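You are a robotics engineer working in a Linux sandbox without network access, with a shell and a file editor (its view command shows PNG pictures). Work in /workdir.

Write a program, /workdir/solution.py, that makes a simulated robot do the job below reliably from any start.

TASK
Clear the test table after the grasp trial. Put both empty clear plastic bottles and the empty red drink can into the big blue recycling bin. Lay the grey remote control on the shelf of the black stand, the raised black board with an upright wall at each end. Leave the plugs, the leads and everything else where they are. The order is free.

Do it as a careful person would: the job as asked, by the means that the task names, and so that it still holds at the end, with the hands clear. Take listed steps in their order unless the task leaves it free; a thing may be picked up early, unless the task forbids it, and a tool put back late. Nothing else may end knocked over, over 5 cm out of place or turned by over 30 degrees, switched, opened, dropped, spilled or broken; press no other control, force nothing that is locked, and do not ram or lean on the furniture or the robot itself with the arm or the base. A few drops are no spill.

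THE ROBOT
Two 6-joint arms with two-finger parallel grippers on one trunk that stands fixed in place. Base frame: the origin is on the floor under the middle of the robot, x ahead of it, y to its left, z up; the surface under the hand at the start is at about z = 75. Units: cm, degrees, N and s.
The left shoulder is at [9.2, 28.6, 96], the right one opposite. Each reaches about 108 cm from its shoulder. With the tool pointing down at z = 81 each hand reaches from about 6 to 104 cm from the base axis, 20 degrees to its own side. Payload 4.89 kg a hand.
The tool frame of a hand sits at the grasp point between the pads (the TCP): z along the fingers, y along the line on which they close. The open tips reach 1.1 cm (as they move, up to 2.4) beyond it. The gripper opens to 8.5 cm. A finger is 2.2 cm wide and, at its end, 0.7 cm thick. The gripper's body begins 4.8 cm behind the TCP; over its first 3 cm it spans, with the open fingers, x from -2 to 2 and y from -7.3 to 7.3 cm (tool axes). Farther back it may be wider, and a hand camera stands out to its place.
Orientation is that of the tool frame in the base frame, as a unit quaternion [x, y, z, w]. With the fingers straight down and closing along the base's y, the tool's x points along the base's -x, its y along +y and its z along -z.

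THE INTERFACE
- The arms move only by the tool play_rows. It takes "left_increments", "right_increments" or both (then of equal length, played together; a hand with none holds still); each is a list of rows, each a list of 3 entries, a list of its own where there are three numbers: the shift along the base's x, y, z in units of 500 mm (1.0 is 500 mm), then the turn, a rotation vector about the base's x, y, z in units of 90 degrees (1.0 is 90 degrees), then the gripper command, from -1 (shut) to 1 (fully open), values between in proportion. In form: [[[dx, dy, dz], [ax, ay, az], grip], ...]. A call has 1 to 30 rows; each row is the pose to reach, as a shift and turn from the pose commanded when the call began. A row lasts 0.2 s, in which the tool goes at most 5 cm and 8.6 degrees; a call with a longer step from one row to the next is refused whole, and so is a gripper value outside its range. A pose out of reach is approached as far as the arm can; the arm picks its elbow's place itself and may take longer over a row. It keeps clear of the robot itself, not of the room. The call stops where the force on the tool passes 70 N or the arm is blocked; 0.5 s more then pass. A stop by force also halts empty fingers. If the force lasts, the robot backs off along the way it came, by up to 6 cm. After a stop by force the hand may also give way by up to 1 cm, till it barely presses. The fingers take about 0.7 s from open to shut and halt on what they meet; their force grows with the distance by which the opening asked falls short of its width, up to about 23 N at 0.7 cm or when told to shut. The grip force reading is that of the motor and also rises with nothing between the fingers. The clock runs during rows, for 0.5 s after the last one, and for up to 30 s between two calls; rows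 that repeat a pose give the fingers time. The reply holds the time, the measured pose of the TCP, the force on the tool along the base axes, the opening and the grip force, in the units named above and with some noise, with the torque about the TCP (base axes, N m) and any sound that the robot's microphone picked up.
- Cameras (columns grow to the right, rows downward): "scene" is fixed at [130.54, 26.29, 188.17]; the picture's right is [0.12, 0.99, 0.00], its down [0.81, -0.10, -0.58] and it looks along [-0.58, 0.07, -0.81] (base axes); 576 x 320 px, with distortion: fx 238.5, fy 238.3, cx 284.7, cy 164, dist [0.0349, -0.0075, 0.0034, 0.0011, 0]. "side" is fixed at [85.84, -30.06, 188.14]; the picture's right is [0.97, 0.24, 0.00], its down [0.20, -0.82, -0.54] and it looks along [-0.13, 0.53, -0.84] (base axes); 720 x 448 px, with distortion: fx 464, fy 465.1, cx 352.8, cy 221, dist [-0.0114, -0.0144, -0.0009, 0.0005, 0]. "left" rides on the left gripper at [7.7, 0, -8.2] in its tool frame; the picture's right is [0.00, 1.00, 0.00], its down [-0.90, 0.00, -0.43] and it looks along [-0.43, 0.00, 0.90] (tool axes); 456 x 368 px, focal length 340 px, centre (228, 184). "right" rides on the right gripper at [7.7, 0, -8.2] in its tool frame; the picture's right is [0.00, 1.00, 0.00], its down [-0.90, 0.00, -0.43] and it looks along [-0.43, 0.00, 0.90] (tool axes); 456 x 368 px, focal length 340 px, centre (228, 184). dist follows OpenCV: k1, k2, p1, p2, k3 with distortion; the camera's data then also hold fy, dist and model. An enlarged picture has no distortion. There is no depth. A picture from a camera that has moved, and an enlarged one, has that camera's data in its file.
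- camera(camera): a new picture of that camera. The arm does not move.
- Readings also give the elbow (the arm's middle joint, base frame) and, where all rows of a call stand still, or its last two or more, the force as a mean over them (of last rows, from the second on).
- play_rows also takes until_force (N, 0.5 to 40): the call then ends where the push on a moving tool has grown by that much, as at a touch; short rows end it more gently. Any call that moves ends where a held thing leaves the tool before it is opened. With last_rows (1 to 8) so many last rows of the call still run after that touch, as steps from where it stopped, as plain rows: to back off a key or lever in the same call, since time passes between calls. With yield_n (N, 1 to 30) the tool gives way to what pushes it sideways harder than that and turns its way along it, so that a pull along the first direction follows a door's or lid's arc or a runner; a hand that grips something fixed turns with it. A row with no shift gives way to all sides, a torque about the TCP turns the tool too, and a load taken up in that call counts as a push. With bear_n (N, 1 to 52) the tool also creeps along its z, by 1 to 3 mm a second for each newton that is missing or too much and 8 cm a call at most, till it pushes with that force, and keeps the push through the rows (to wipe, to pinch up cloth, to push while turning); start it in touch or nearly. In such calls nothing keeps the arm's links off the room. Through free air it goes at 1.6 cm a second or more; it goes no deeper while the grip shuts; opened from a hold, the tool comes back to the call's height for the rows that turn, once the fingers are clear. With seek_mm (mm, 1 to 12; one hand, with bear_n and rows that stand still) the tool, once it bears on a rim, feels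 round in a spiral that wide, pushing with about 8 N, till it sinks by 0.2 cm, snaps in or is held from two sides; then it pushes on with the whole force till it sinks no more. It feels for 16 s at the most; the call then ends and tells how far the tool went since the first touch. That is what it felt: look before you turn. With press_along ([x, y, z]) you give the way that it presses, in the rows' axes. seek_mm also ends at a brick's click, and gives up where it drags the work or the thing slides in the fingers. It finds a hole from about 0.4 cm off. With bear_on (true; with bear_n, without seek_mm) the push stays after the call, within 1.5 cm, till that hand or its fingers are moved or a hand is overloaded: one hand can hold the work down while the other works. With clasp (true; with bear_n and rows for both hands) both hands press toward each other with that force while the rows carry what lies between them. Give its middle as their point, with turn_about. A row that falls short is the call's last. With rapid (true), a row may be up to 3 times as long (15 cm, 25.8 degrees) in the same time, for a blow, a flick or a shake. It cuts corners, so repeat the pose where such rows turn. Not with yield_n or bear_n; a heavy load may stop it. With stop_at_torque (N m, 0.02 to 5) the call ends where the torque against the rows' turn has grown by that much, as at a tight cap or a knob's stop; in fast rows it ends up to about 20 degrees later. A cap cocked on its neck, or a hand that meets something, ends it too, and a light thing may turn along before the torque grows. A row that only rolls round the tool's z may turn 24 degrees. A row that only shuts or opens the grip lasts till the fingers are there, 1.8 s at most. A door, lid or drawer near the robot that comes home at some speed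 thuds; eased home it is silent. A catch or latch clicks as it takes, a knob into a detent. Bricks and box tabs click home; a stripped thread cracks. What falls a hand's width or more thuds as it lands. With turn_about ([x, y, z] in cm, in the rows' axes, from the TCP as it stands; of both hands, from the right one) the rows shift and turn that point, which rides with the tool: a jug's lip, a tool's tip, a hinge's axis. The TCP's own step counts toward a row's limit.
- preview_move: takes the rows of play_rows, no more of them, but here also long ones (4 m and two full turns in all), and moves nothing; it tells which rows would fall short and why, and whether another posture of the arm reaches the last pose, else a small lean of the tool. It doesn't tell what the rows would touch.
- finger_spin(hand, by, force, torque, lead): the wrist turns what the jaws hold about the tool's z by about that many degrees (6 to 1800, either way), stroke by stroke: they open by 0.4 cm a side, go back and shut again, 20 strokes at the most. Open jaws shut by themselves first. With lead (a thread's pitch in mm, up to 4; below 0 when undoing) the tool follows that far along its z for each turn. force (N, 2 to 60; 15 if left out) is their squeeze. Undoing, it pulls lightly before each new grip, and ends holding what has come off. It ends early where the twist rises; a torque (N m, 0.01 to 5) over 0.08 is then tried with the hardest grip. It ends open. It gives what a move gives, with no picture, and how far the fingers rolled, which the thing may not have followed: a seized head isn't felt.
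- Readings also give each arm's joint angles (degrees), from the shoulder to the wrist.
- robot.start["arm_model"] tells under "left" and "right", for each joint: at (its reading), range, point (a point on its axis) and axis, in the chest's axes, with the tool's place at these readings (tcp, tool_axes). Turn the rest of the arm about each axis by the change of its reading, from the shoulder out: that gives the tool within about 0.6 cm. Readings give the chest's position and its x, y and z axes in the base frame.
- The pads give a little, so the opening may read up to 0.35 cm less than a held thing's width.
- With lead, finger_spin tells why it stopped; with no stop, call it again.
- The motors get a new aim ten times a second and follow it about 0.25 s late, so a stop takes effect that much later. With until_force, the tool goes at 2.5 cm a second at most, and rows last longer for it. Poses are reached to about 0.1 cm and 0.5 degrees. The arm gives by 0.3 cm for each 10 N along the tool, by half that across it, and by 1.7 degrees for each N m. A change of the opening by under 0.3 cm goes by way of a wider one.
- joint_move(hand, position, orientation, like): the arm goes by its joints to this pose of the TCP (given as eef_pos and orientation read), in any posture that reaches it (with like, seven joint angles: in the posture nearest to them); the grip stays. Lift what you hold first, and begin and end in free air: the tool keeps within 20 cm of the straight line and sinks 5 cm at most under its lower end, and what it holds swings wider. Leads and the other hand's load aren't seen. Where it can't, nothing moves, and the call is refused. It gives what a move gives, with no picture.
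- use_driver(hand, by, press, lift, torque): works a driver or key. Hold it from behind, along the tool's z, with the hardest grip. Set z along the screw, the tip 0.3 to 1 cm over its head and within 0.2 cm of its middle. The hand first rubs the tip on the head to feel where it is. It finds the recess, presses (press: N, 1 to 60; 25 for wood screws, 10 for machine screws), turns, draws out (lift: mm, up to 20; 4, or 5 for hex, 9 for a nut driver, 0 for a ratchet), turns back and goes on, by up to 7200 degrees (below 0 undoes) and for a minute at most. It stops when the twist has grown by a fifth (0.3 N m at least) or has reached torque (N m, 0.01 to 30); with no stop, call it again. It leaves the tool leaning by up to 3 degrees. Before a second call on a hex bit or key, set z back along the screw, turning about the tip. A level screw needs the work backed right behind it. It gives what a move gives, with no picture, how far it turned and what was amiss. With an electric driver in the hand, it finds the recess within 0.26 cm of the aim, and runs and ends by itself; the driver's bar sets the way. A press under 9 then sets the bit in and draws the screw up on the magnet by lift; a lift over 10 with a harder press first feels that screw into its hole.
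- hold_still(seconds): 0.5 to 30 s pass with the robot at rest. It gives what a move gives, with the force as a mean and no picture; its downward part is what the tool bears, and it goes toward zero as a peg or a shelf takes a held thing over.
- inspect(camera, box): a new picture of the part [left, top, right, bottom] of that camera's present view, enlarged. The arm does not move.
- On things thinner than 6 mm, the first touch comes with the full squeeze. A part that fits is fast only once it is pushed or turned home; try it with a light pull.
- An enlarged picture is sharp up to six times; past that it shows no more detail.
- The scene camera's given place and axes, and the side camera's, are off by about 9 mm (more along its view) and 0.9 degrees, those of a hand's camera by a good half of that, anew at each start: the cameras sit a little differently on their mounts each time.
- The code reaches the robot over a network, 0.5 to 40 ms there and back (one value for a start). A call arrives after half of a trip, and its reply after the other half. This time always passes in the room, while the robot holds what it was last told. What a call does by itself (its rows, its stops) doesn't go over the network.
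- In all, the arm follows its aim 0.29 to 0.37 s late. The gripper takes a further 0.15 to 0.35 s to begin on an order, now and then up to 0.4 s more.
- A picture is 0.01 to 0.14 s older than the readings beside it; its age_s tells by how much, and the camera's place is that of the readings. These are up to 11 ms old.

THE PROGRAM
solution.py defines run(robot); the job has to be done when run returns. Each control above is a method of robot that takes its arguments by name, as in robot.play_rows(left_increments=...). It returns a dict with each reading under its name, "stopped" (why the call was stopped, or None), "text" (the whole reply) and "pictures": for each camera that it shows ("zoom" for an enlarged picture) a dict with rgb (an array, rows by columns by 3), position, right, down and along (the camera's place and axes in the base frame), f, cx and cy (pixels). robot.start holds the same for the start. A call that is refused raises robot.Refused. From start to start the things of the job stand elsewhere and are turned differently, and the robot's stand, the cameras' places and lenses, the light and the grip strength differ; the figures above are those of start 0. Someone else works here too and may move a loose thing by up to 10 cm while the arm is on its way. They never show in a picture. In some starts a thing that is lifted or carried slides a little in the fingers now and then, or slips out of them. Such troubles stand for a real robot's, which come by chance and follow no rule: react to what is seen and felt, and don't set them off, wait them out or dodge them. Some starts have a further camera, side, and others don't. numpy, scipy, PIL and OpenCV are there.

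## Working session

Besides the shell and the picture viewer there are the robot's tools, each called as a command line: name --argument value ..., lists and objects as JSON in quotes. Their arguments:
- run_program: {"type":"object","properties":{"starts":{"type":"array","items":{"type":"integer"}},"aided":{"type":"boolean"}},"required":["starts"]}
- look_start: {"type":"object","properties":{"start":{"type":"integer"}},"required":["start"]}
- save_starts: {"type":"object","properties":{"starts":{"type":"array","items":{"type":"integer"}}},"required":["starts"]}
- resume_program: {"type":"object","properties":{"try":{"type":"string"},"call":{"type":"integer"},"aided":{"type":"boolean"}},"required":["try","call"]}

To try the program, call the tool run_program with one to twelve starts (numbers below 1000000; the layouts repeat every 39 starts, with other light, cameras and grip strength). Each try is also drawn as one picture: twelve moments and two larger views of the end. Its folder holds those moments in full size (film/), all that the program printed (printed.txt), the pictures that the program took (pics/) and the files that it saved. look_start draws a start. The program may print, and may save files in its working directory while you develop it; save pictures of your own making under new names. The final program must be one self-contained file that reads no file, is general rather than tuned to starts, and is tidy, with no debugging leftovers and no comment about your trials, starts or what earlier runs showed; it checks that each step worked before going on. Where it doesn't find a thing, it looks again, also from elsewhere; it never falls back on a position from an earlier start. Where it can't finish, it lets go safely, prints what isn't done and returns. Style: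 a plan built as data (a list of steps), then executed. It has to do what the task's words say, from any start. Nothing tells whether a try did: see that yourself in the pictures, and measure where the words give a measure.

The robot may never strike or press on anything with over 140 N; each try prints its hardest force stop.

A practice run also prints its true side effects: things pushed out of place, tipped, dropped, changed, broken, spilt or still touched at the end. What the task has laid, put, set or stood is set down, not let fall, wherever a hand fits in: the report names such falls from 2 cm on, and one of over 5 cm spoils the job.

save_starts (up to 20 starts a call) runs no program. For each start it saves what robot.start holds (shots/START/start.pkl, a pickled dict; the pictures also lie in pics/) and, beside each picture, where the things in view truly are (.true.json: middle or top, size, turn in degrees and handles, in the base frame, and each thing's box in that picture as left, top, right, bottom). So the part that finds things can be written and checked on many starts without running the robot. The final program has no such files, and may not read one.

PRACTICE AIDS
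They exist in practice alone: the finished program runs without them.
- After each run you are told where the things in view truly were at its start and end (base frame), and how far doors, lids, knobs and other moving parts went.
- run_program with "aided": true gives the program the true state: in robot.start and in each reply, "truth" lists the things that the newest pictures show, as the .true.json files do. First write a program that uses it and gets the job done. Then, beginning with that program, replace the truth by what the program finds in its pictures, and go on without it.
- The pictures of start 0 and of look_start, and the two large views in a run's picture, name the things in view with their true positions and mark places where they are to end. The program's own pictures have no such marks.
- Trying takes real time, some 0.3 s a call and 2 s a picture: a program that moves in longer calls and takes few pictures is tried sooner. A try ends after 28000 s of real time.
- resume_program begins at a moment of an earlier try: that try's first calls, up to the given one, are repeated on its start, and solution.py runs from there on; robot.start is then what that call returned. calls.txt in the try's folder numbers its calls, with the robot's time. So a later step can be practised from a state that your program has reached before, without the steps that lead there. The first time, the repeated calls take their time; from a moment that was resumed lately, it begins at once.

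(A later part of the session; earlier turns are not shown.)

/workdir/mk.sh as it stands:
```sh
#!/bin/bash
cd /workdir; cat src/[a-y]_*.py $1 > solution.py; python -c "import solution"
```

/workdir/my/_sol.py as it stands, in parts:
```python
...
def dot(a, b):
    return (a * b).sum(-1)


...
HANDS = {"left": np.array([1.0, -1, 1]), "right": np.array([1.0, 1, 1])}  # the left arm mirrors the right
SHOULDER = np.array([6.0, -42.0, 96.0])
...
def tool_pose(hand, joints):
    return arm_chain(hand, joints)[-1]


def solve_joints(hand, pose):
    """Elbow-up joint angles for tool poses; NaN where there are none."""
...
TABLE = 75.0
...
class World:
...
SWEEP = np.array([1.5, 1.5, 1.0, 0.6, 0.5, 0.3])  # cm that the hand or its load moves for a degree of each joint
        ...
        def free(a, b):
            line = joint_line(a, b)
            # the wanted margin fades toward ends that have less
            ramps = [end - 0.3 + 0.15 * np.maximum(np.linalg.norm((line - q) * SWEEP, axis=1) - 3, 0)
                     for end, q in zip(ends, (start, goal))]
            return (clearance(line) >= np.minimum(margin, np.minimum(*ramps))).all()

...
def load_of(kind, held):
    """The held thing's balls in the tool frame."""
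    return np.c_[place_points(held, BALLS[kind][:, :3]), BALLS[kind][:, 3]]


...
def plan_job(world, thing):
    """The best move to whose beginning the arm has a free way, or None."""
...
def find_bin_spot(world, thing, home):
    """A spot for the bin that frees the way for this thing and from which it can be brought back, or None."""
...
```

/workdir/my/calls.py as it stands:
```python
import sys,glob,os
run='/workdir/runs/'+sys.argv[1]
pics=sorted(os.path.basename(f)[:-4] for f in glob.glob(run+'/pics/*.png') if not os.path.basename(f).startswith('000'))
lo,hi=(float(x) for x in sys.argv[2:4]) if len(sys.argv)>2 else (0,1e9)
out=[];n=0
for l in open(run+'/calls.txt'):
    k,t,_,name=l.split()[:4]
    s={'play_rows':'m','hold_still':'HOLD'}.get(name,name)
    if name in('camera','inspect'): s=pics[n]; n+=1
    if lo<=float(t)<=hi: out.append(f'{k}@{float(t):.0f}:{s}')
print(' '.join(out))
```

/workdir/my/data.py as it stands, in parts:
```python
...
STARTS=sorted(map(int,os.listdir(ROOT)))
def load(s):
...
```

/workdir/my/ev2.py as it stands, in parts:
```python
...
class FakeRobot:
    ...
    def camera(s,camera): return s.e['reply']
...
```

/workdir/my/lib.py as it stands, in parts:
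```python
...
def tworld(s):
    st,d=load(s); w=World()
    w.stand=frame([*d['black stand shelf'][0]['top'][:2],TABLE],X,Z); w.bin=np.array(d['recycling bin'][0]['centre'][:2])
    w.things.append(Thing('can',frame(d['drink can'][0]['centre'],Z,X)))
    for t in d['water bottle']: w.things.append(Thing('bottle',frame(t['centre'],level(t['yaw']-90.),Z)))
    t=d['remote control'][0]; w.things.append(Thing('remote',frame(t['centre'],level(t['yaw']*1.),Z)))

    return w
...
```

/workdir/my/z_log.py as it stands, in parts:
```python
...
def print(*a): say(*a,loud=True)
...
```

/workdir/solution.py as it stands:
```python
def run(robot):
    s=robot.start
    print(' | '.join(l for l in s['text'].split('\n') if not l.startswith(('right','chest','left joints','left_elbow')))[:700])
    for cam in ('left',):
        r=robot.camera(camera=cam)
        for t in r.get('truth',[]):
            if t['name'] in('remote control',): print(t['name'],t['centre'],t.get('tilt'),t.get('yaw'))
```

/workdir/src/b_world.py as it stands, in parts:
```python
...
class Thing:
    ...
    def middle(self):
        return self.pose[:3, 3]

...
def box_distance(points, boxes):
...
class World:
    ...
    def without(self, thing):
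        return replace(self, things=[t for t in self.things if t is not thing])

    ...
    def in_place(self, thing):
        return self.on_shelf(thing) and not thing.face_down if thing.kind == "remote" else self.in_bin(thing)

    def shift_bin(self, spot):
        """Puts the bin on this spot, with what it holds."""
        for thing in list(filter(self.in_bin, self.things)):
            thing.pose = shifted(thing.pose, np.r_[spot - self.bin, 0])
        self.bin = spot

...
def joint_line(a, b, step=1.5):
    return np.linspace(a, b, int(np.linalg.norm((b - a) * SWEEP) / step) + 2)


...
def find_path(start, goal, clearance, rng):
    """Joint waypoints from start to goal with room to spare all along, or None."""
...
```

resume_program --try "054_start95" --call 200 --aided true

```text
start 95: the program ran to its end; ended at 423 s after 1 calls; force stops 0; side effects: remote is still touched; picture: runs/057_start95/film.png
truly, at the start (base frame, cm): water bottle middle [69.4, 5.1, 78.1], turned -121.0 degrees; recycling bin middle [36.1, 59.1, 88.5], turned 66.0 degrees; water bottle middle [83.1, 20.3, 78.1], turned -21.0 degrees; drink can middle [40.9, 80.6, 81.1], turned 176.0 degrees; remote control middle [104.7, 9.1, 75.9], turned -122.0 degrees; black stand shelf top [96.8, 54.8, 100.6], turned -90.0 degrees
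truly, at the end (base frame, cm): water bottle middle [31.0, 59.4, 85.5], turned -136.0 degrees; recycling bin middle [36.1, 59.1, 88.5], turned 66.0 degrees; water bottle middle [38.2, 63.4, 85.5], turned 106.0 degrees; drink can middle [38.5, 54.5, 81.5], turned 145.0 degrees; remote control middle [100.3, 13.6, 84.5], turned -172.0 degrees; black stand shelf top [96.8, 54.8, 100.6], turned -90.0 degrees; remote page two button middle [100.0, 14.7, 85.5], slid to -0.0 (shut 0.0, open 0.1); remote page one button middle [100.3, 12.4, 85.5], slid to -0.0 (shut 0.0, open 0.1); remote dimmer button middle [97.5, 14.3, 85.5], slid to -0.0 (shut 0.0, open 0.1); remote brighter button middle [97.8, 12.1, 85.5], slid to -0.0 (shut 0.0, open 0.1); remote page four button middle [102.5, 15.0, 85.5], slid to -0.0 (shut 0.0, open 0.1); remote page three button middle [102.8, 12.7, 85.5], slid to -0.0 (shut 0.0, open 0.1); remote power button middle [94.3, 12.8, 85.5], slid to -0.0 (shut 0.0, open 0.1); long test lead middle [95.5, 24.1, 75.9]; probe lead connector middle [114.3, 10.6, 75.3], turned 78.0 degrees; encoder cable middle [104.1, 33.1, 75.9]
truly, parts that move: turntable run button slides from 0 (shut) to 2 (open) mm: -0 at the start, -0 to -0 on the way, -0 at the end; remote dimmer button slides from 0 (shut) to 1 (open) mm: -0 at the start, -0 to -0 on the way, -0 at the end; remote page two button slides from 0 (shut) to 1 (open) mm: -0 at the start, -0 to -0 on the way, -0 at the end; remote power button slides from 0 (shut) to 1 (open) mm: -0 at the start, -0 to -0 on the way, -0 at the end; remote page four button slides from 0 (shut) to 1 (open) mm: -0 at the start, -0 to -0 on the way, -0 at the end; remote brighter button slides from 0 (shut) to 1 (open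) mm: -0 at the start, -0 to -0 on the way, -0 at the end; remote page one button slides from 0 (shut) to 1 (open) mm: -0 at the start, -0 to -0 on the way, -0 at the end; remote page three button slides from 0 (shut) to 1 (open) mm: -0 at the start, -0 to -0 on the way, -0 at the end
time_s: 422.9 | left_eef_pos: [99.37, 13.44, 86.38] | left_orientation: [-0.059, 0.96, 0.017, 0.274] | left_ft_force: [-0.6, -0.4, -0.6] | left_ft_torque: [-0.01, 0.05, 0.03] | left_opening: 5.33 | left_finger_force: 39.3 | left_joint angles: [11.5, 66.3, 0.0, 40.4, 137.3, 99.7, 15.9]
remote control [100.3, 13.6, 84.5] 0 -172.0
```

resume_program --try "054_start95" --call 201 --aided true

```text
start 95: the program ran to its end; ended at 427 s after 1 calls; force stops 0; side effects: remote tipped; remote is still touched; picture: runs/058_start95/film.png
truly, at the start (base frame, cm): water bottle middle [69.4, 5.1, 78.1], turned -121.0 degrees; recycling bin middle [36.1, 59.1, 88.5], turned 66.0 degrees; water bottle middle [83.1, 20.3, 78.1], turned -21.0 degrees; drink can middle [40.9, 80.6, 81.1], turned 176.0 degrees; remote control middle [104.7, 9.1, 75.9], turned -122.0 degrees; black stand shelf top [96.8, 54.8, 100.6], turned -90.0 degrees
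truly, at the end (base frame, cm): water bottle middle [31.0, 59.4, 85.5], turned -136.0 degrees; recycling bin middle [36.1, 59.1, 88.5], turned 66.0 degrees; water bottle middle [38.2, 63.4, 85.5], turned 106.0 degrees; drink can middle [38.5, 54.5, 81.5], turned 145.0 degrees; remote control middle [102.7, 6.7, 125.2], turned 155.0 degrees; black stand shelf top [96.8, 54.8, 100.6], turned -90.0 degrees; remote page two button middle [102.3, 7.8, 126.2], slid to -0.0 (shut 0.0, open 0.1); remote page one button middle [101.7, 5.6, 125.7], slid to -0.0 (shut 0.0, open 0.1); remote dimmer button middle [100.5, 8.6, 124.7], slid to -0.0 (shut 0.0, open 0.1); remote brighter button middle [99.8, 6.5, 124.2], slid to -0.0 (shut 0.0, open 0.1); remote page four button middle [104.2, 6.9, 127.6], slid to -0.0 (shut 0.0, open 0.1); remote page three button middle [103.6, 4.8, 127.1], slid to -0.0 (shut 0.0, open 0.1); remote power button middle [97.6, 8.7, 122.5], slid to -0.0 (shut 0.0, open 0.1); hub cable middle [105.4, -27.6, 114.7]; white cable middle [113.0, -27.3, 115.2]; grey hub lead middle [119.0, -25.7, 114.6]
truly, parts that move: remote page two button slides from 0 (shut) to 1 (open) mm: -0 at the start, -0 to -0 on the way, -0 at the end; remote page one button slides from 0 (shut) to 1 (open) mm: -0 at the start, -0 to -0 on the way, -0 at the end; remote dimmer button slides from 0 (shut) to 1 (open) mm: -0 at the start, -0 to -0 on the way, -0 at the end; remote brighter button slides from 0 (shut) to 1 (open) mm: -0 at the start, -0 to -0 on the way, -0 at the end; remote page four button slides from 0 (shut) to 1 (open) mm: -0 at the start, -0 to -0 on the way, -0 at the end; remote page three button slides from 0 (shut) to 1 (open) mm: -0 at the start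, -0 to -0 on the way, -0 at the end; remote power button slides from 0 (shut) to 1 (open) mm: -0 at the start, -0 to -0 on the way, -0 at the end
time_s: 426.9 | left_eef_pos: [100.85, 6.97, 126.18] | left_orientation: [0.181, 0.807, 0.013, 0.562] | left_ft_force: [-0.7, -0.4, -0.6] | left_mean force: [-0.13, 0.27, -0.37] | left_ft_torque: [0.01, 0.02, -0.02] | left_opening: 5.31 | left_finger_force: 38.9 | left_joint angles: [13.0, 56.5, 0.0, 24.1, 149.1, 91.6, -13.3]
remote control [102.7, 6.7, 125.2] 38 155.0
```

resume_program --try "054_start95" --call 202 --aided true

```text
start 95: the program ran to its end; ended at 431 s after 1 calls; force stops 0; side effects: remote is still touched; picture: runs/059_start95/film.png
truly, at the start (base frame, cm): water bottle middle [69.4, 5.1, 78.1], turned -121.0 degrees; recycling bin middle [36.1, 59.1, 88.5], turned 66.0 degrees; water bottle middle [83.1, 20.3, 78.1], turned -21.0 degrees; drink can middle [40.9, 80.6, 81.1], turned 176.0 degrees; remote control middle [104.7, 9.1, 75.9], turned -122.0 degrees; black stand shelf top [96.8, 54.8, 100.6], turned -90.0 degrees
truly, at the end (base frame, cm): water bottle middle [31.0, 59.4, 85.5], turned -136.0 degrees; recycling bin middle [36.1, 59.1, 88.5], turned 66.0 degrees; water bottle middle [38.2, 63.4, 85.5], turned 106.0 degrees; drink can middle [38.5, 54.5, 81.5], turned 145.0 degrees; remote control middle [86.3, 56.6, 109.0], turned 133.0 degrees; black stand shelf top [96.8, 54.8, 100.6], turned -90.0 degrees; remote page two button middle [87.1, 57.4, 110.0], slid to -0.0 (shut 0.0, open 0.1); remote page one button middle [85.4, 55.9, 110.0], slid to -0.0 (shut 0.0, open 0.1); remote dimmer button middle [85.4, 59.3, 110.0], slid to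 -0.0 (shut 0.0, open 0.1); remote brighter button middle [83.7, 57.7, 110.0], slid to -0.0 (shut 0.0, open 0.1); remote page four button middle [88.8, 55.6, 110.0], slid to -0.0 (shut 0.0, open 0.1); remote page three button middle [87.1, 54.0, 110.0], slid to -0.0 (shut 0.0, open 0.1); remote power button middle [82.3, 61.0, 110.0], slid to -0.0 (shut 0.0, open 0.1); hook-up wire middle [106.4, 36.1, 79.5]
truly, parts that move: remote page two button slides from 0 (shut) to 1 (open) mm: -0 at the start, -0 to -0 on the way, -0 at the end; remote page one button slides from 0 (shut) to 1 (open) mm: -0 at the start, -0 to -0 on the way, -0 at the end; remote dimmer button slides from 0 (shut) to 1 (open) mm: -0 at the start, -0 to -0 on the way, -0 at the end; remote brighter button slides from 0 (shut) to 1 (open) mm: -0 at the start, -0 to -0 on the way, -0 at the end; remote page four button slides from 0 (shut) to 1 (open) mm: -0 at the start, -0 to -0 on the way, -0 at the end; remote page three button slides from 0 (shut) to 1 (open) mm: -0 at the start, -0 to -0 on the way, -0 at the end; remote power button slides from 0 (shut) to 1 (open) mm: -0 at the start, -0 to -0 on the way, -0 at the end
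time_s: 431.4 | left_eef_pos: [85.71, 57.23, 110.86] | left_orientation: [0.391, 0.878, -0.112, 0.252] | left_ft_force: [-0.7, -0.4, -0.6] | left_mean force: [-0.37, 0.38, -0.69] | left_ft_torque: [0.01, 0.01, -0.02] | left_opening: 5.31 | left_finger_force: 38.9 | left_joint angles: [-29.4, 36.1, 0.0, 54.3, 98.1, 58.8, -75.3]
remote control [86.3, 56.6, 109.0] 0 133.0
```

```bash
cd /workdir && ./mk.sh && md5sum solution.py && cat my/lib.py my/sweep2.py | head -120; sed -n 40,158p src/a_kin.py
```

```text
2570e15c217e0091684e32cb321bc318  solution.py
import glob,os
_src=''.join(open(f).read() for f in sorted(glob.glob('/workdir/src/[a-y]_*.py')))
open('/workdir/my/_sol.py','w').write(_src)
from _sol import *
from data import *
PARK=np.array([-50,-20,95,75,90,0.])
def tworld(s):
    st,d=load(s); w=World()
    w.stand=frame([*d['black stand shelf'][0]['top'][:2],TABLE],X,Z); w.bin=np.array(d['recycling bin'][0]['centre'][:2])
    w.things.append(Thing('can',frame(d['drink can'][0]['centre'],Z,X)))
    for t in d['water bottle']: w.things.append(Thing('bottle',frame(t['centre'],level(t['yaw']-90.),Z)))
    t=d['remote control'][0]; w.things.append(Thing('remote',frame(t['centre'],level(t['yaw']*1.),Z)))

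    return w
ARMN=['sh']*2+['upper']*10+['upout']*10+['elbow']*2+['fore']*11+['w1']*5+['w2']*4+['w3']*2
def why(w,hand,q,opening=8.5,load=None):
    if not allowed(q): return 'joints '+str(np.round(q))
    links,lr,tool=arm_balls(hand,q); balls=hand_balls(opening); names=ARMN+[f'hand{np.round(b[:3],1)}' for b in balls]
    m=np.r_[np.full(len(lr),ARM_MARGIN),np.where(balls[:,3]<1,0,HAND_MARGIN)]
    if load is not None: balls=np.vstack([balls,load]); names+=['load']*len(load); m=np.r_[m,np.zeros(len(load))]
    P=np.r_[links,place_points(tool,balls[:,:3])]; R=np.r_[lr,balls[:,3]]+m
    D={'table':P[:,2]-TABLE,'trunk':box_distance(P-TABLE*Z,TRUNK)}
    if w.bin is not None: D['bin']=bin_distance(P,w.bin)
    for i,b in enumerate(FURNITURE): D[f'furn{i}']=box_distance(place_points(np.linalg.inv(w.stand),P),b[None])
    for i,t in enumerate(w.things): D[f'{t.kind}{i}']=ball_distance(P,place_points(t.pose,BALLS[t.kind][:,:3]),BALLS[t.kind][:,3])
    L=sorted(((d-R)[2:].min(),k,names[2+(d-R)[2:].argmin()]) for k,d in D.items())
    return f'c={w.clearance(hand,q[None],opening,load)[0]:.1f} q={np.round(q)} '+'; '.join(f'{a:.1f} {k}-{n}' for a,k,n in L[:2])
from data import *
import sys
D=[load(s) for s in STARTS]
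def view(z,xs,ys,q=.5):
    ims=[]
    for st,d in D:
        y0=d['black stand shelf'][0]['top'][1]
        for k in ('side','scene'):
            im,ok=ortho(st['pictures'][k],xs,ys+y0,z)
            im=im.astype('f4'); im[~ok]=np.nan; ims.append(im)
    return np.array(ims)
xs=np.arange(60,135,.25); ys=np.arange(-25,25,.25)
from mont import mont
outs=[];L=[]
import warnings; warnings.simplefilter('ignore')
for z in (100.6,112,114,116,118):
    a=view(z,xs,ys); m=np.nan_to_num(np.nanmedian(a,0)).astype('u1')[...,::-1]
    m=cv2.resize(m,None,fx=2,fy=2)
    for x in range(60,135,5): cv2.putText(m,str(x),(0,int((x-60)*8)+4),0,.35,(0,255,255)); cv2.line(m,(0,(x-60)*8),(440,(x-60)*8),(0,0,255),1)
    for y in range(-25,25,5): cv2.putText(m,str(y),(int((y+25)*8)-10,590),0,.35,(0,255,255)); cv2.line(m,((y+25)*8,0),((y+25)*8,600),(0,0,255),1)
    outs.append(m);L.append(z)
mont(outs,'sweep.png',5,400,600,L)
    return pose


def turned(rotation_vector):
    pose = np.eye(4)
    pose[:3, :3] = Rotation.from_rotvec(rotation_vector, degrees=True).as_matrix()
    return pose


def shifted(pose, by):
    by = np.asarray(by, float)
    pose = np.array(np.broadcast_to(pose, np.broadcast_shapes(pose.shape[:-2], by.shape[:-1]) + (4, 4)))
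    pose[..., :3, 3] += by
    return pose


def place_points(pose, points):
    return points @ np.swapaxes(pose[..., :3, :3], -1, -2) + pose[..., None, :3, 3]


def grid(*values):
    """All combinations of the values, one array for each."""
    return np.array(list(itertools.product(*values)), float).T


# ---------------------------------------------------------------- the arms

HANDS = {"left": np.array([1.0, -1, 1]), "right": np.array([1.0, 1, 1])}  # the left arm mirrors the right
SHOULDER = np.array([6.0, -42.0, 96.0])
UPPER_ARM, FOREARM, SIDE_STEP, WRIST_STEP, TOOL_LENGTH = 42.5, 39.2, 13.4, 10.0, 24.2
JOINT_LOW = np.array([-120, -70, 7, -60, 22, -170.0])
JOINT_HIGH = np.array([120, 108, 160, 215, 158, 170.0])
FULL_OPENING = 8.5


def other(hand):
    return "left" if hand == "right" else "right"


def arm_chain(hand, joints):
    """The joint centres, the axis of the pitch joints and the tool's pose."""
    pan, lift, bend, pitch, swing, roll = (np.radians(joints[..., i, None]) for i in range(6))
    out = np.cos(pan) * X + np.sin(pan) * Y
    side = np.cross(Z, out)
    elbow = SHOULDER + UPPER_ARM * (np.sin(lift) * out + np.cos(lift) * Z)
    wrist = elbow + FOREARM * (np.sin(lift + bend) * out + np.cos(lift + bend) * Z)
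    dip = lift + bend - pitch
    link = np.cos(dip) * out - np.sin(dip) * Z
    knuckle = wrist + SIDE_STEP * side + WRIST_STEP * link
    z = np.cos(swing) * side - np.sin(swing) * (np.sin(dip) * out + np.cos(dip) * Z)
    x = -np.cos(roll) * link - np.sin(roll) * np.cross(z, link)
    m = HANDS[hand]
    tool = frame((knuckle + TOOL_LENGTH * z) * m, x * m, z * m)
    return (SHOULDER + 0 * elbow) * m, elbow * m, wrist * m, knuckle * m, side * m, tool


def tool_pose(hand, joints):
    return arm_chain(hand, joints)[-1]


def solve_joints(hand, pose):
    """Elbow-up joint angles for tool poses; NaN where there are none."""
    x, z, tcp = (pose[..., :3, i] * HANDS[hand] for i in (0, 2, 3))
    knuckle = tcp - TOOL_LENGTH * z - SHOULDER
    with np.errstate(invalid="ignore", divide="ignore"):
        pan = np.arctan2(knuckle[..., 1], knuckle[..., 0]) - np.arcsin(
            SIDE_STEP / np.hypot(knuckle[..., 0], knuckle[..., 1]))
        out = level(np.degrees(pan))
        swing = np.arccos(dot(z, np.cross(Z, out)))
        dip = np.arctan2(-dot(z, out), -z[..., 2])
        link = np.cos(dip)[..., None] * out - np.sin(dip)[..., None] * Z
        wrist = knuckle - WRIST_STEP * link
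        reach, rise = dot(wrist, out), wrist[..., 2]
        bend = np.arccos((reach ** 2 + rise ** 2 - UPPER_ARM ** 2 - FOREARM ** 2) / (2 * UPPER_ARM * FOREARM))
        lift = np.arctan2(reach, rise) - np.arctan2(FOREARM * np.sin(bend), UPPER_ARM + FOREARM * np.cos(bend))
        roll = np.arctan2(-dot(x, np.cross(z, link)), -dot(x, link))
    joints = np.degrees(np.stack([pan, lift, bend, lift + bend - dip, swing, roll], -1))
    return np.where(allowed(joints)[..., None], joints, np.nan)


def allowed(joints):
    """Within the joints' ranges and away from the postures in which the arm cannot follow a path."""
    lift, bend, pitch = (np.radians(joints[..., i]) for i in (1, 2, 3))
    ahead = UPPER_ARM * np.sin(lift) + FOREARM * np.sin(lift + bend) + WRIST_STEP * np.cos(lift + bend - pitch)
    return ((joints >= JOINT_LOW) & (joints <= JOINT_HIGH)).all(-1) & (ahead > 8)


def tip_reach(opening):
    """How far the fingertips lie beyond the TCP; they swing forward as they shut."""
    return np.sqrt(5.75 ** 2 - (opening / 2 - 0.55) ** 2) - 3.3


def hand_balls(opening):
    """Balls (x, y, z, radius) in the tool frame that cover the gripper and its camera."""
    half, tip = opening / 2, tip_reach(opening)
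    balls = [(0, 0, -17.5, 4.2), (0, 0, -14, 4.2), (0, 0, -11, 4.2), (0, 0, -8.8, 3.9), (0, 0, -6.8, 2.2),
             (8.3, 0, -9.4, 2.2), (5.5, 0, -11, 1.4)]
    for s in (-1, 1):
        balls += [(-4.6, s, -8.2, 1.7), (-4.6, s, -11, 1.7), (0, s * 3.2, -7, 2.2),
                  (0, s * (4.6 + 0.1 * opening), -7 + 0.25 * (FULL_OPENING - opening), 2.0),
                  (0, s * (half + 1.6), tip - 5.4, 1.7)]
        balls += [(x, s * (half + 0.35), tip - back, 0.45) for x in (-0.7, 0.7) for back in (0.4, 1.6, 3)]
    return np.array(balls)


def arm_balls(hand, joints):
    """Centres and radii of balls that cover the arm's links, from the shoulder on, and the tool's pose."""
    shoulder, elbow, wrist, knuckle, side, tool = arm_chain(hand, joints)
    link = unit(knuckle - wrist - SIDE_STEP * side)
    links = [(shoulder + 12.5 * side, shoulder + 17.5 * side, 6.0, 2),
             (shoulder + 12.5 * side, elbow + 12.5 * side, 5.8, 10),
             (shoulder + 17.5 * side, elbow + 18.5 * side, 6.0, 10),
             (elbow + 2.0 * side, elbow + 7.5 * side, 5.8, 2),
             (elbow + 0.7 * side, wrist + 0.7 * side + 4.2 * unit(wrist - elbow), 4.7, 11),
             (wrist - 2.0 * side, wrist + 10.5 * side, 4.2, 5),
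             (wrist + SIDE_STEP * side - 2 * link, knuckle, 4.3, 4),
             (knuckle - 2.5 * tool[..., :3, 2], knuckle + 3 * tool[..., :3, 2], 4.2, 2)]
    centres = [a[..., None, :] + np.linspace(0, 1, n)[:, None] * (b - a)[..., None, :] for a, b, _, n in links]
    return np.concatenate(centres, -2), np.concatenate([[r] * n for _, _, r, n in links]), tool
```

```bash
cd /workdir/my && cat data.py && cat > t70.py <<'EOF'
"""Collects the carries (world, hand, start, goal, load, width, kind) of the plain plan in all layouts."""
from lib import *
import pickle,sys,time
out=[]
for s in STARTS[int(sys.argv[1])::2]:
    w=tworld(s)
    for kind in ('can','bottle','bottle','remote'):
        for _ in range(4):
            t=sorted([t for t in w.things if t.kind==kind and not w.in_place(t)],key=lambda t:t.middle[0])
            if not t: break
            t=t[0]; m=plan_job(w,t)
            if isinstance(m,Swing): t.pose=m.outcome; continue
            if not m:
                spot=find_bin_spot(w,t,w.bin)
                if spot is None: print(s,kind,'none'); break
                w.shift_bin(spot); continue
            w=w.without(t); h=m.pick.hand
            out.append(pickle.dumps(dict(s=s,kind=kind,w=w,hand=h,a=solve_joints(h,m.pick.hover),b=solve_joints(h,m.place.hover),held=m.grasp.held,width=m.grasp.width)))
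            t=Thing(kind,m.place.goal@m.grasp.held); w.things.append(t)
            if w.in_place(t): break
    print(s,len(out),flush=True)
pickle.dump(out,open(f'carries{sys.argv[1]}.pkl','wb'))
EOF
export OMP_NUM_THREADS=1; python -c "import lib"; (timeout 560 python -u t70.py 0 > o1.txt 2>&1 & sleep 3; timeout 560 python -u t70.py 1 > o2.txt 2>&1; wait); tail -n 3 o1.txt o2.txt; grep -h none o1.txt o2.txt
```

```text
import pickle,json,glob,os,numpy as np,cv2
ROOT='/workdir/shots'
STARTS=sorted(map(int,os.listdir(ROOT)))
def load(s):
    st=pickle.load(open(f'{ROOT}/{s}/start.pkl','rb'))
    th={}
    for f in glob.glob(f'{ROOT}/{s}/pics/*true.json'):
        for t in json.load(open(f))['things']:
            th[(t['name'],tuple(t.get('centre',t.get('top'))))]=t
    d={}
    for k in sorted(th): d.setdefault(k[0],[]).append(th[k])
    return st,d
def proj(c,P):
    P=np.asarray(P,float); d=P-np.asarray(c['position'])
    z=d@np.asarray(c['along']); x=d@np.asarray(c['right'])/z; y=d@np.asarray(c['down'])/z
    if 'dist' in c:
        k1,k2,p1,p2,k3=c['dist']; r2=np.minimum(x*x+y*y,2.5); g=1+k1*r2+k2*r2**2+k3*r2**3
        x,y=x*g+2*p1*x*y+p2*(r2+2*x*x),y*g+p1*(r2+2*y*y)+2*p2*x*y
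    return np.stack([c['cx']+c['f']*x,c['cy']+c.get('fy',c['f'])*y],-1),z
def ray(c,uv):
    K=np.array([[c['f'],0,c['cx']],[0,c.get('fy',c['f']),c['cy']],[0,0,1]])
    x,y=cv2.undistortPoints(np.array([[uv]],float),K,np.array(c.get('dist',np.zeros(5)),float))[0,0]
    d=np.asarray(c['along'])+x*np.asarray(c['right'])+y*np.asarray(c['down']); return d/np.linalg.norm(d)
def ortho(c,xs,ys,z):
    X,Y=np.meshgrid(xs,ys,indexing='ij'); uv,dep=proj(c,np.stack([X,Y,np.full_like(X,z)],-1))
    h,w=c['rgb'].shape[:2]
    ok=(dep>0)&(uv[...,0]>0)&(uv[...,0]<w-1)&(uv[...,1]>0)&(uv[...,1]<h-1)
    return cv2.remap(c['rgb'],uv[...,0].astype('f4')-.5,uv[...,1].astype('f4')-.5,cv2.INTER_CUBIC),ok
==> o1.txt <==
33 92
36 97
38 102

==> o2.txt <==
32 81
34 86
37 91
```

```bash
cd /workdir/my && cat > t71.py <<'EOF'
from lib import *
import pickle,sys,time
C=[pickle.loads(b) for i in (0,1) for b in pickle.load(open(f'carries{i}.pkl','rb'))]
def stats(c,path):
    h=c['hand']; line=np.concatenate([joint_line(a,b,1.0) for a,b in zip(path,path[1:])])
    P=tool_pose(h,line)@c['held']; up=P[:,2,:3]
    ang=lambda a,b:np.degrees(np.arccos(np.clip(dot(a,b),-1,1)))
    det=(ang(up,up[0])+ang(up,up[-1])-ang(up[0],up[-1])).max()/2
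    z=P[:,2,3]; r=np.linalg.norm(P[:,:2,3]-SHOULDER[:2]*HANDS[h][:2],axis=1)
    L=np.linalg.norm(np.diff(P[:,:3,3],axis=0),axis=1).sum()
    xmin=P[:,0,3].min()
    return z.max()-max(z[0],z[-1]),det,r.max()-max(r[0],r[-1]),L,len(path)-1,min(P[0,0,3],P[-1,0,3])-xmin
if __name__=='__main__':
    R={}
    for c in C:
        t=time.time()
        cl=partial(c['w'].clearance,c['hand'],opening=c['width'],load=load_of(c['kind'],c['held']))
        p=find_path(c['a'],c['b'],cl,np.random.default_rng(1))
        if not p: print(c['s'],c['kind'],'no path'); continue
        R.setdefault(c['kind'],[]).append([*stats(c,p),time.time()-t])
    np.set_printoptions(precision=1,suppress=True)
    print('over tilt far length legs near time')
    for k,v in R.items(): print(k,len(v)); print(np.percentile(v,[25,50,75,90,100],axis=0))
EOF
OMP_NUM_THREADS=1 timeout 560 python -u t71.py
```

```text
15 bottle no path
over tilt far length legs near time
can 38
[[ 1.6 10.9  0.  51.4  2.   0.   0.6]
 [ 2.5 13.8  0.8 57.4  3.   0.   0.9]
 [ 3.9 21.1  3.  71.1  3.   0.   1.6]
 [ 6.1 26.5  5.2 87.5  3.3  0.2  2.2]
 [ 9.2 28.2 14.2 99.4  5.   2.3  3.9]]
bottle 116
[[  2.2   1.9   0.   41.4   2.    0.    0.6]
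 [  4.5   9.    0.   60.4   3.    0.    1.1]
 [ 10.2  20.6   0.1  83.5   3.    0.    1.7]
 [ 20.1  30.6   3.2 110.8   4.    0.    2.5]
 [ 48.8  53.6  32.3 175.2   6.    3.9   5.2]]
remote 38
[[  0.    8.3   0.5  55.9   2.    0.    0.3]
 [  0.   12.5   1.   58.5   2.    0.    0.4]
 [  1.6  17.1   3.1  64.2   3.    0.    0.8]
 [ 10.   21.5   3.4  75.1   3.    0.    2. ]
 [ 45.9  42.5   4.7 118.2   4.    1.7   3.8]]
```

```bash
cd /workdir/my && cat > t72.py <<'EOF'
from t71 import *
import _sol
def strain(hand,path):
    line=np.concatenate([joint_line(a,b,3) for a,b in zip(path,path[1:])])
    P=tool_pose(hand,line); up=P[:,2,:3]
    d=lambda a,b:np.linalg.norm(a-b,axis=-1)
    tilt=d(up,up[0])+d(up,up[-1])-d(up[0],up[-1])
    ds=np.linalg.norm(np.diff(line,axis=0)*SWEEP,axis=1)
    return ds@(P[1:,2,3]-TABLE+20*tilt[1:])
def ease(path,free,cost,rng):
    least=cost(path)
    for _ in range(150*(len(path)>2)):
        i=rng.integers(1,len(path)-1); trial=path[:i]+[path[i]+rng.normal(0,rng.choice([2,5,10]),6)*(rng.random(6)<.6)]+path[i+1:]
        c=cost(trial)
        if c<0.995*least and free(*trial[i-1:i+1]) and free(*trial[i:i+2]): path,least=trial,c
    return path
mode=sys.argv[1]; R={}
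sh=_sol.shorten
for c in C[::int(sys.argv[2])]:
    t=time.time(); rng=np.random.default_rng(1); cost=partial(strain,c['hand'])
    cl=partial(c['w'].clearance,c['hand'],opening=c['width'],load=load_of(c['kind'],c['held']))
    if mode=='ease':
        _sol.shorten=lambda p,f,r:ease(sh(p,f,r),f,cost,r)
        p=find_path(c['a'],c['b'],cl,rng)
    else: p=min(filter(None,[find_path(c['a'],c['b'],cl,rng) for _ in range(int(mode))]),key=cost,default=None)
    if not p: print(c['s'],c['kind'],'no path'); continue
    R.setdefault(c['kind'],[]).append([*stats(c,p),time.time()-t,cost(p)/100])
np.set_printoptions(precision=1,suppress=True)
print(mode,'over tilt far length legs near time cost')
for k,v in R.items(): print(k,len(v)); print(np.percentile(v,[50,75,90,100],axis=0))
EOF
export OMP_NUM_THREADS=1; (timeout 570 python -u t72.py ease 1 > o1.txt 2>&1 & sleep 3; timeout 570 python -u t72.py 3 2 > o2.txt 2>&1; wait); cat o1.txt o2.txt
```

```text
15 bottle no path
ease over tilt far length legs near time cost
can 38
[[  2.1  10.2   1.3  57.1   3.    0.    1.1  44.6]
 [  3.   15.1   3.9  65.2   3.    0.    1.8  55.6]
 [  3.7  18.7   5.9  81.7   3.3   0.    2.2  61.4]
 [  5.2  23.1  14.1 108.7   5.    4.1   3.9  75.9]]
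bottle 116
[[  3.5   6.3   0.   55.8   3.    0.    1.3  45.7]
 [  5.7  11.6   0.   75.2   3.    0.    1.8  54.6]
 [ 10.8  20.    0.8  91.9   4.    0.    2.1  61.5]
 [ 45.1  35.5  13.2 169.5   6.    3.9   3.  161.3]]
remote 38
[[  0.    6.3   0.6  57.1   2.    0.    0.8  18.3]
 [  0.   10.8   2.   61.2   3.    0.    1.1  22.1]
 [  0.   13.7   2.9  67.    3.    0.    2.3  39.3]
 [ 45.9  42.5   4.2 118.2   4.    4.8   3.2  73.5]]
3 over tilt far length legs near time cost
can 22
[[ 2.1 12.   0.  55.7  3.   0.   1.6 47.6]
 [ 3.5 14.2  2.5 67.1  3.   0.   3.9 57.5]
 [ 6.3 19.6  3.8 85.7  3.   0.   6.4 65.4]
 [ 9.7 28.   5.2 94.8  4.   0.7  7.  83.5]]
bottle 58
[[  4.3   6.8   0.   55.8   3.    0.    2.4  50. ]
 [  7.9  16.5   0.   68.9   4.    0.    3.6  57.8]
 [ 11.6  24.6   2.4  80.    4.    0.    4.2  62.3]
 [ 19.7  30.2  14.9 107.8   6.    0.5   6.4 135.4]]
remote 17
[[ 0.   7.8  0.5 57.5  2.   0.   0.9 19.4]
 [ 0.2 16.7  1.2 59.9  3.   0.   1.7 22.2]
 [ 2.7 18.4  2.  65.   3.   0.   2.9 27.7]
 [ 5.7 22.4  3.2 68.6  3.   0.   7.6 44.8]]
```

```bash
cd /workdir && md5sum solution.py my/solution_054.py && diff <(cat src/[a-y]_*.py) my/solution_054.py && echo same; pgrep -af python | head; cd my && cat > t73.py <<'EOF'
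from t71 import *
def overshoot(hand,path):
    z=tool_pose(hand,np.concatenate([joint_line(a,b) for a,b in zip(path,path[1:])]))[:,2,3]
    return z.max()-max(z[0],z[-1])
R={}
for c in C:
    t=time.time(); rng=np.random.default_rng(int(sys.argv[1])); cost=partial(overshoot,c['hand'])
    cl=partial(c['w'].clearance,c['hand'],opening=c['width'],load=load_of(c['kind'],c['held']))
    ps=[]
    for _ in range(5):
        p=find_path(c['a'],c['b'],cl,rng)
        if not p: break
        ps.append(p)
        if cost(p)<7: break
    p=min(ps,key=cost,default=None)
    if not p: print(c['s'],c['kind'],'no path'); continue
    R.setdefault(c['kind'],[]).append([*stats(c,p),time.time()-t,len(ps)])
np.set_printoptions(precision=1,suppress=True)
print('over tilt far length legs near time tries')
for k,v in R.items(): print(k,len(v)); print(np.percentile(v,[50,75,90,100],axis=0))
EOF
export OMP_NUM_THREADS=1; (timeout 570 python -u t73.py 1 > o1.txt 2>&1 & sleep 3; timeout 565 python -u t73.py 2 > o2.txt 2>&1; wait); cat o1.txt o2.txt
```

```text
2570e15c217e0091684e32cb321bc318  solution.py
2570e15c217e0091684e32cb321bc318  my/solution_054.py
same
15 bottle no path
over tilt far length legs near time tries
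can 38
[[ 2.5 13.8  0.5 56.7  3.   0.   0.8  1. ]
 [ 3.9 21.1  2.7 70.7  3.   0.   1.2  1. ]
 [ 5.  26.2  4.  87.5  3.3  0.9  2.   1. ]
 [ 7.1 28.2  5.8 99.4  5.   3.3  7.   3. ]]
bottle 116
[[  4.1   8.5   0.   56.6   3.    0.    1.    1. ]
 [  6.8  16.7   0.   73.4   4.    0.    2.    2. ]
 [ 10.9  22.6   1.4  86.    4.    0.    5.5   4.5]
 [ 19.   38.4  13.3 115.2   6.    3.9  14.9   5. ]]
remote 38
[[ 0.  12.5  0.8 58.3  2.   0.   0.3  1. ]
 [ 0.7 16.7  3.1 63.1  2.8  0.   1.1  1. ]
 [ 3.6 19.1  3.4 70.5  3.   0.   2.4  2.3]
 [16.4 31.4  4.7 78.9  4.   1.7  7.1  5. ]]
15 bottle no path
over tilt far length legs near time tries
can 38
[[  2.4  21.2   0.4  59.    2.5   0.    0.6   1. ]
 [  3.6  24.9   2.8  66.9   3.    0.    1.8   1. ]
 [  4.7  28.8   4.8  83.3   3.3   0.    2.4   1.3]
 [  6.9  30.1   6.  114.7   5.    0.    5.    3. ]]
bottle 116
[[  4.4   6.    0.   61.7   3.    0.    1.    1. ]
 [  6.2  14.7   0.   70.3   3.    0.    2.    2. ]
 [  8.4  23.    2.1  76.1   4.    1.4   4.9   4. ]
 [ 24.   36.5  14.8 144.7   6.    4.7  15.8   5. ]]
remote 38
[[  0.    9.3   1.   60.9   2.    0.    0.3   1. ]
 [  2.7  15.7   1.8  64.9   2.    0.    0.6   1. ]
 [  5.3  22.1   2.9  71.3   3.    0.    3.    2. ]
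 [ 38.1  31.4   4.  117.4   4.    1.2   6.7   5. ]]
```

```bash
cd /workdir/my && cat > t74.py <<'EOF'
from t71 import *
R={}
for c in C:
    t=time.time(); rng=np.random.default_rng(int(sys.argv[1])); h=c['hand']
    cl=partial(c['w'].clearance,h,opening=c['width'],load=load_of(c['kind'],c['held']))
    top=tool_pose(h,np.array([c['a'],c['b']]))[:,2,3].max(); n=0
    for head in (12,24,np.inf):
        n+=1
        p=find_path(c['a'],c['b'],lambda q:np.minimum(cl(q),top+head-tool_pose(h,q)[:,2,3]),rng)
        if p: break
    if not p: print(c['s'],c['kind'],'no path',round(time.time()-t,1)); continue
    S=stats(c,p); line=np.concatenate([joint_line(a,b) for a,b in zip(p,p[1:])])
    if n>1 or S[0]>14: print(c['s'],c['kind'],n,np.round(S,1),round(time.time()-t,1))
    R.setdefault(c['kind'],[]).append([*S,time.time()-t,n,-np.median(cl(line))])
np.set_printoptions(precision=1,suppress=True)
print('over tilt far length legs near time tries -room')
for k,v in R.items(): print(k,len(v)); print(np.percentile(v,[50,75,90,100],axis=0))
EOF
export OMP_NUM_THREADS=1; (timeout 570 python -u t74.py 1 > o1.txt 2>&1 & sleep 3; timeout 565 python -u t74.py 2 > o2.txt 2>&1; wait); cat o1.txt o2.txt
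```

```text
15 bottle no path 13.6
over tilt far length legs near time tries -room
can 38
[[  2.2  13.8   0.8  57.    3.    0.    0.7   1.   -5.2]
 [  3.2  21.3   3.3  65.2   3.    0.    0.9   1.   -4.9]
 [  4.1  25.    5.3  89.5   4.    0.    1.2   1.   -4.6]
 [  4.5  28.5   9.5 103.7   5.    8.1   2.1   1.   -3.2]]
bottle 116
[[  2.8   7.9   0.   49.5   3.    0.    0.8   1.   -5. ]
 [  4.5  15.4   0.   67.2   4.    0.    1.3   1.   -4.7]
 [  7.3  23.    1.3  78.4   5.    0.9   1.9   1.   -4.3]
 [ 12.8  41.    8.4 119.3   7.    7.8   2.5   1.   -3. ]]
remote 38
[[ 0.  11.   0.7 58.3  2.   0.   0.3  1.  -5.6]
 [ 0.  14.9  2.9 62.3  3.   0.   0.4  1.  -4.7]
 [ 2.3 17.3  3.4 75.5  3.   0.   1.2  1.  -4.5]
 [ 5.4 21.1  4.7 90.3  4.   2.8  2.2  1.  -3.4]]
15 bottle no path 14.0
over tilt far length legs near time tries -room
can 38
[[ 2.4 23.2  0.  56.3  3.   0.   0.6  1.  -5.5]
 [ 3.1 26.6  2.2 65.5  3.   0.   1.1  1.  -4.7]
 [ 3.7 29.3  4.5 80.   3.   0.   1.7  1.  -4.4]
 [ 4.6 37.   7.8 99.1  4.   0.   3.   1.  -3.7]]
bottle 116
[[ 4.8  8.8  0.  62.   3.   0.   0.8  1.  -4.9]
 [ 5.7 14.3  0.  70.5  3.2  0.   1.   1.  -4.7]
 [ 7.3 21.1  1.3 76.9  4.   0.   1.4  1.  -4.3]
 [12.4 36.5 10.  98.9  5.  22.1  3.2  1.  -3.2]]
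remote 38
[[ 0.   9.5  0.8 56.6  2.   0.   0.3  1.  -5.3]
 [ 0.  11.7  1.4 63.6  3.   0.   0.5  1.  -4.8]
 [ 0.9 17.6  2.3 73.8  3.   0.6  0.7  1.  -4.6]
 [ 3.2 26.5  3.3 79.1  4.   6.7  3.5  1.  -3.6]]
```

```bash
cd /workdir/my && python - <<'EOF'
s=open('t74.py').read()
s=s.replace("top=tool_pose(h,np.array([c['a'],c['b']]))[:,2,3].max(); n=0","E=tool_pose(h,np.array([c['a'],c['b']]))[:,:3,3]; box=np.sort(E,0).T.reshape(1,6); n=0")
s=s.replace("for head in (12,24,np.inf)","for head in (12,np.inf)").replace("top+head-tool_pose(h,q)[:,2,3]","head-box_distance(tool_pose(h,q)[:,:3,3],box)")
open('t75.py','w').write(s)
EOF
export OMP_NUM_THREADS=1; (timeout 570 python -u t75.py 1 > o1.txt 2>&1 & sleep 3; timeout 565 python -u t75.py 2 > o2.txt 2>&1; wait); cat o1.txt o2.txt
```

```text
9 bottle 2 [ 22.3   2.9   0.  110.7   5.   10.3] 7.8
15 bottle no path 8.4
over tilt far length legs near time tries -room
can 38
[[ 1.7 13.6  0.  55.3  3.   0.   0.6  1.  -5.2]
 [ 3.1 20.6  2.9 62.7  3.   0.   1.5  1.  -4.9]
 [ 3.8 24.2  5.  68.3  3.3  1.   2.4  1.  -4.4]
 [ 4.4 28.2  9.5 89.2  4.   2.5  3.9  1.  -3. ]]
bottle 116
[[  2.2   8.    0.   43.3   3.    0.    0.8   1.   -5. ]
 [  3.7  14.2   0.   64.    3.    0.    1.4   1.   -4. ]
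 [  7.5  19.    0.6  75.4   4.5   0.9   2.2   1.   -3.1]
 [ 22.3  24.4   4.8 110.7   8.   10.3   7.8   2.   -2.5]]
remote 38
[[ 0.  10.9  0.7 58.3  2.   0.   0.3  1.  -5.3]
 [ 0.2 15.9  2.9 62.9  3.   0.   0.5  1.  -4.6]
 [ 2.1 18.4  3.4 69.2  3.   0.   1.3  1.  -4.3]
 [10.1 28.5  4.7 79.   4.   0.4  4.7  1.  -1.9]]
15 bottle no path 7.4
over tilt far length legs near time tries -room
can 38
[[ 2.5 21.   0.  52.9  2.5  0.   0.6  1.  -5.1]
 [ 3.2 26.9  0.3 62.3  3.   0.   1.3  1.  -4.6]
 [ 4.  29.8  2.3 73.2  4.   0.   2.4  1.  -4.1]
 [ 5.  62.9  4.6 88.1  6.   0.   3.4  1.  -3.6]]
bottle 116
[[ 3.6  7.7  0.  43.5  3.   0.   0.8  1.  -4.9]
 [ 5.6 15.2  0.  65.6  3.   0.   1.5  1.  -3.7]
 [ 5.8 18.9  1.3 70.5  3.   0.   2.2  1.  -2.8]
 [12.4 32.7  7.8 98.9  5.   6.9  6.2  1.  -1.4]]
remote 38
[[ 0.   8.9  0.8 56.6  2.   0.   0.3  1.  -5.3]
 [ 0.  11.5  1.7 63.3  3.   0.   0.5  1.  -4.7]
 [ 0.9 16.1  2.3 69.5  3.   0.6  0.9  1.  -4.4]
 [10.5 26.5  3.3 74.   4.   7.3  5.5  1.  -1.8]]
```

```bash
cd /workdir && python my/calls.py 054_start94 205 250; cat > solution.py <<'EOF'
def run(robot):
    s=robot.start
    print(' | '.join(l for l in s['text'].split('\n') if not l.startswith(('right','chest','left joints','left_elbow')))[:700])
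    r=robot.hold_still(seconds=0.5)
    print(r['left_opening'],r['left_finger_force'],r['left_ft_force'],r.get('left_mean force'))
    robot.camera(camera='left')
EOF
```

```text
101@208:m 102@214:m 103@216:m 104@216:130_zoom 105@216:131_left 106@220:m 107@222:m 108@224:m 109@226:m 110@233:m 111@238:m 112@240:m 113@241:m 114@243:m 115@245:m 116@246:m
```

resume_program --try "054_start94" --call 107 --aided true

```text
start 94: the program ran to its end; ended at 223 s after 2 calls; force stops 0; side effects: recycling was pushed out of place; recycling is still touched; picture: runs/060_start94/film.png
truly, at the start (base frame, cm): water bottle middle [69.4, 5.1, 78.1], turned -121.0 degrees; recycling bin middle [31.4, 30.3, 88.5], turned 86.0 degrees; water bottle middle [83.1, 20.3, 78.1], turned -21.0 degrees; drink can middle [34.8, 59.5, 81.1], turned -146.0 degrees; remote control middle [104.8, 12.4, 75.9], turned 107.0 degrees; black stand shelf top [96.8, 54.8, 100.6], turned -90.0 degrees
truly, at the end (base frame, cm): water bottle middle [69.4, 5.1, 78.1], turned -121.0 degrees; recycling bin middle [29.1, 21.0, 88.5], turned 56.0 degrees; water bottle middle [83.1, 20.3, 78.1], turned -21.0 degrees; drink can middle [34.8, 59.5, 81.1], turned -146.0 degrees; remote control middle [104.8, 12.4, 75.9], turned 107.0 degrees; black stand shelf top [96.8, 54.8, 100.6], turned -90.0 degrees; bottle cap middle [61.0, 10.2, 78.1], turned -121.0 degrees
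truly, parts that move: rail carriage slides from 0 (shut) to 90 (open) mm: 0 at the start, 0 to 0 on the way, 0 at the end
time_s: 222.0 | left_eef_pos: [29.97, 32.39, 101.13] | left_orientation: [0.002, 0.999, -0.042, -0.004] | left_ft_force: [-0.4, 0.4, 0.1] | left_mean force: [-0.36, 0.3, 0.3] | left_ft_torque: [-0.18, 0.03, 0.03] | left_opening: 0.59 | left_finger_force: 21.3 | left_joint angles: [-14.6, -40.6, 0.0, 134.6, 92.4, 85.5, -14.9]
0.59 21.9 [0.0, 0.5, 0.2] [-0.13, 0.75, 0.25]
```

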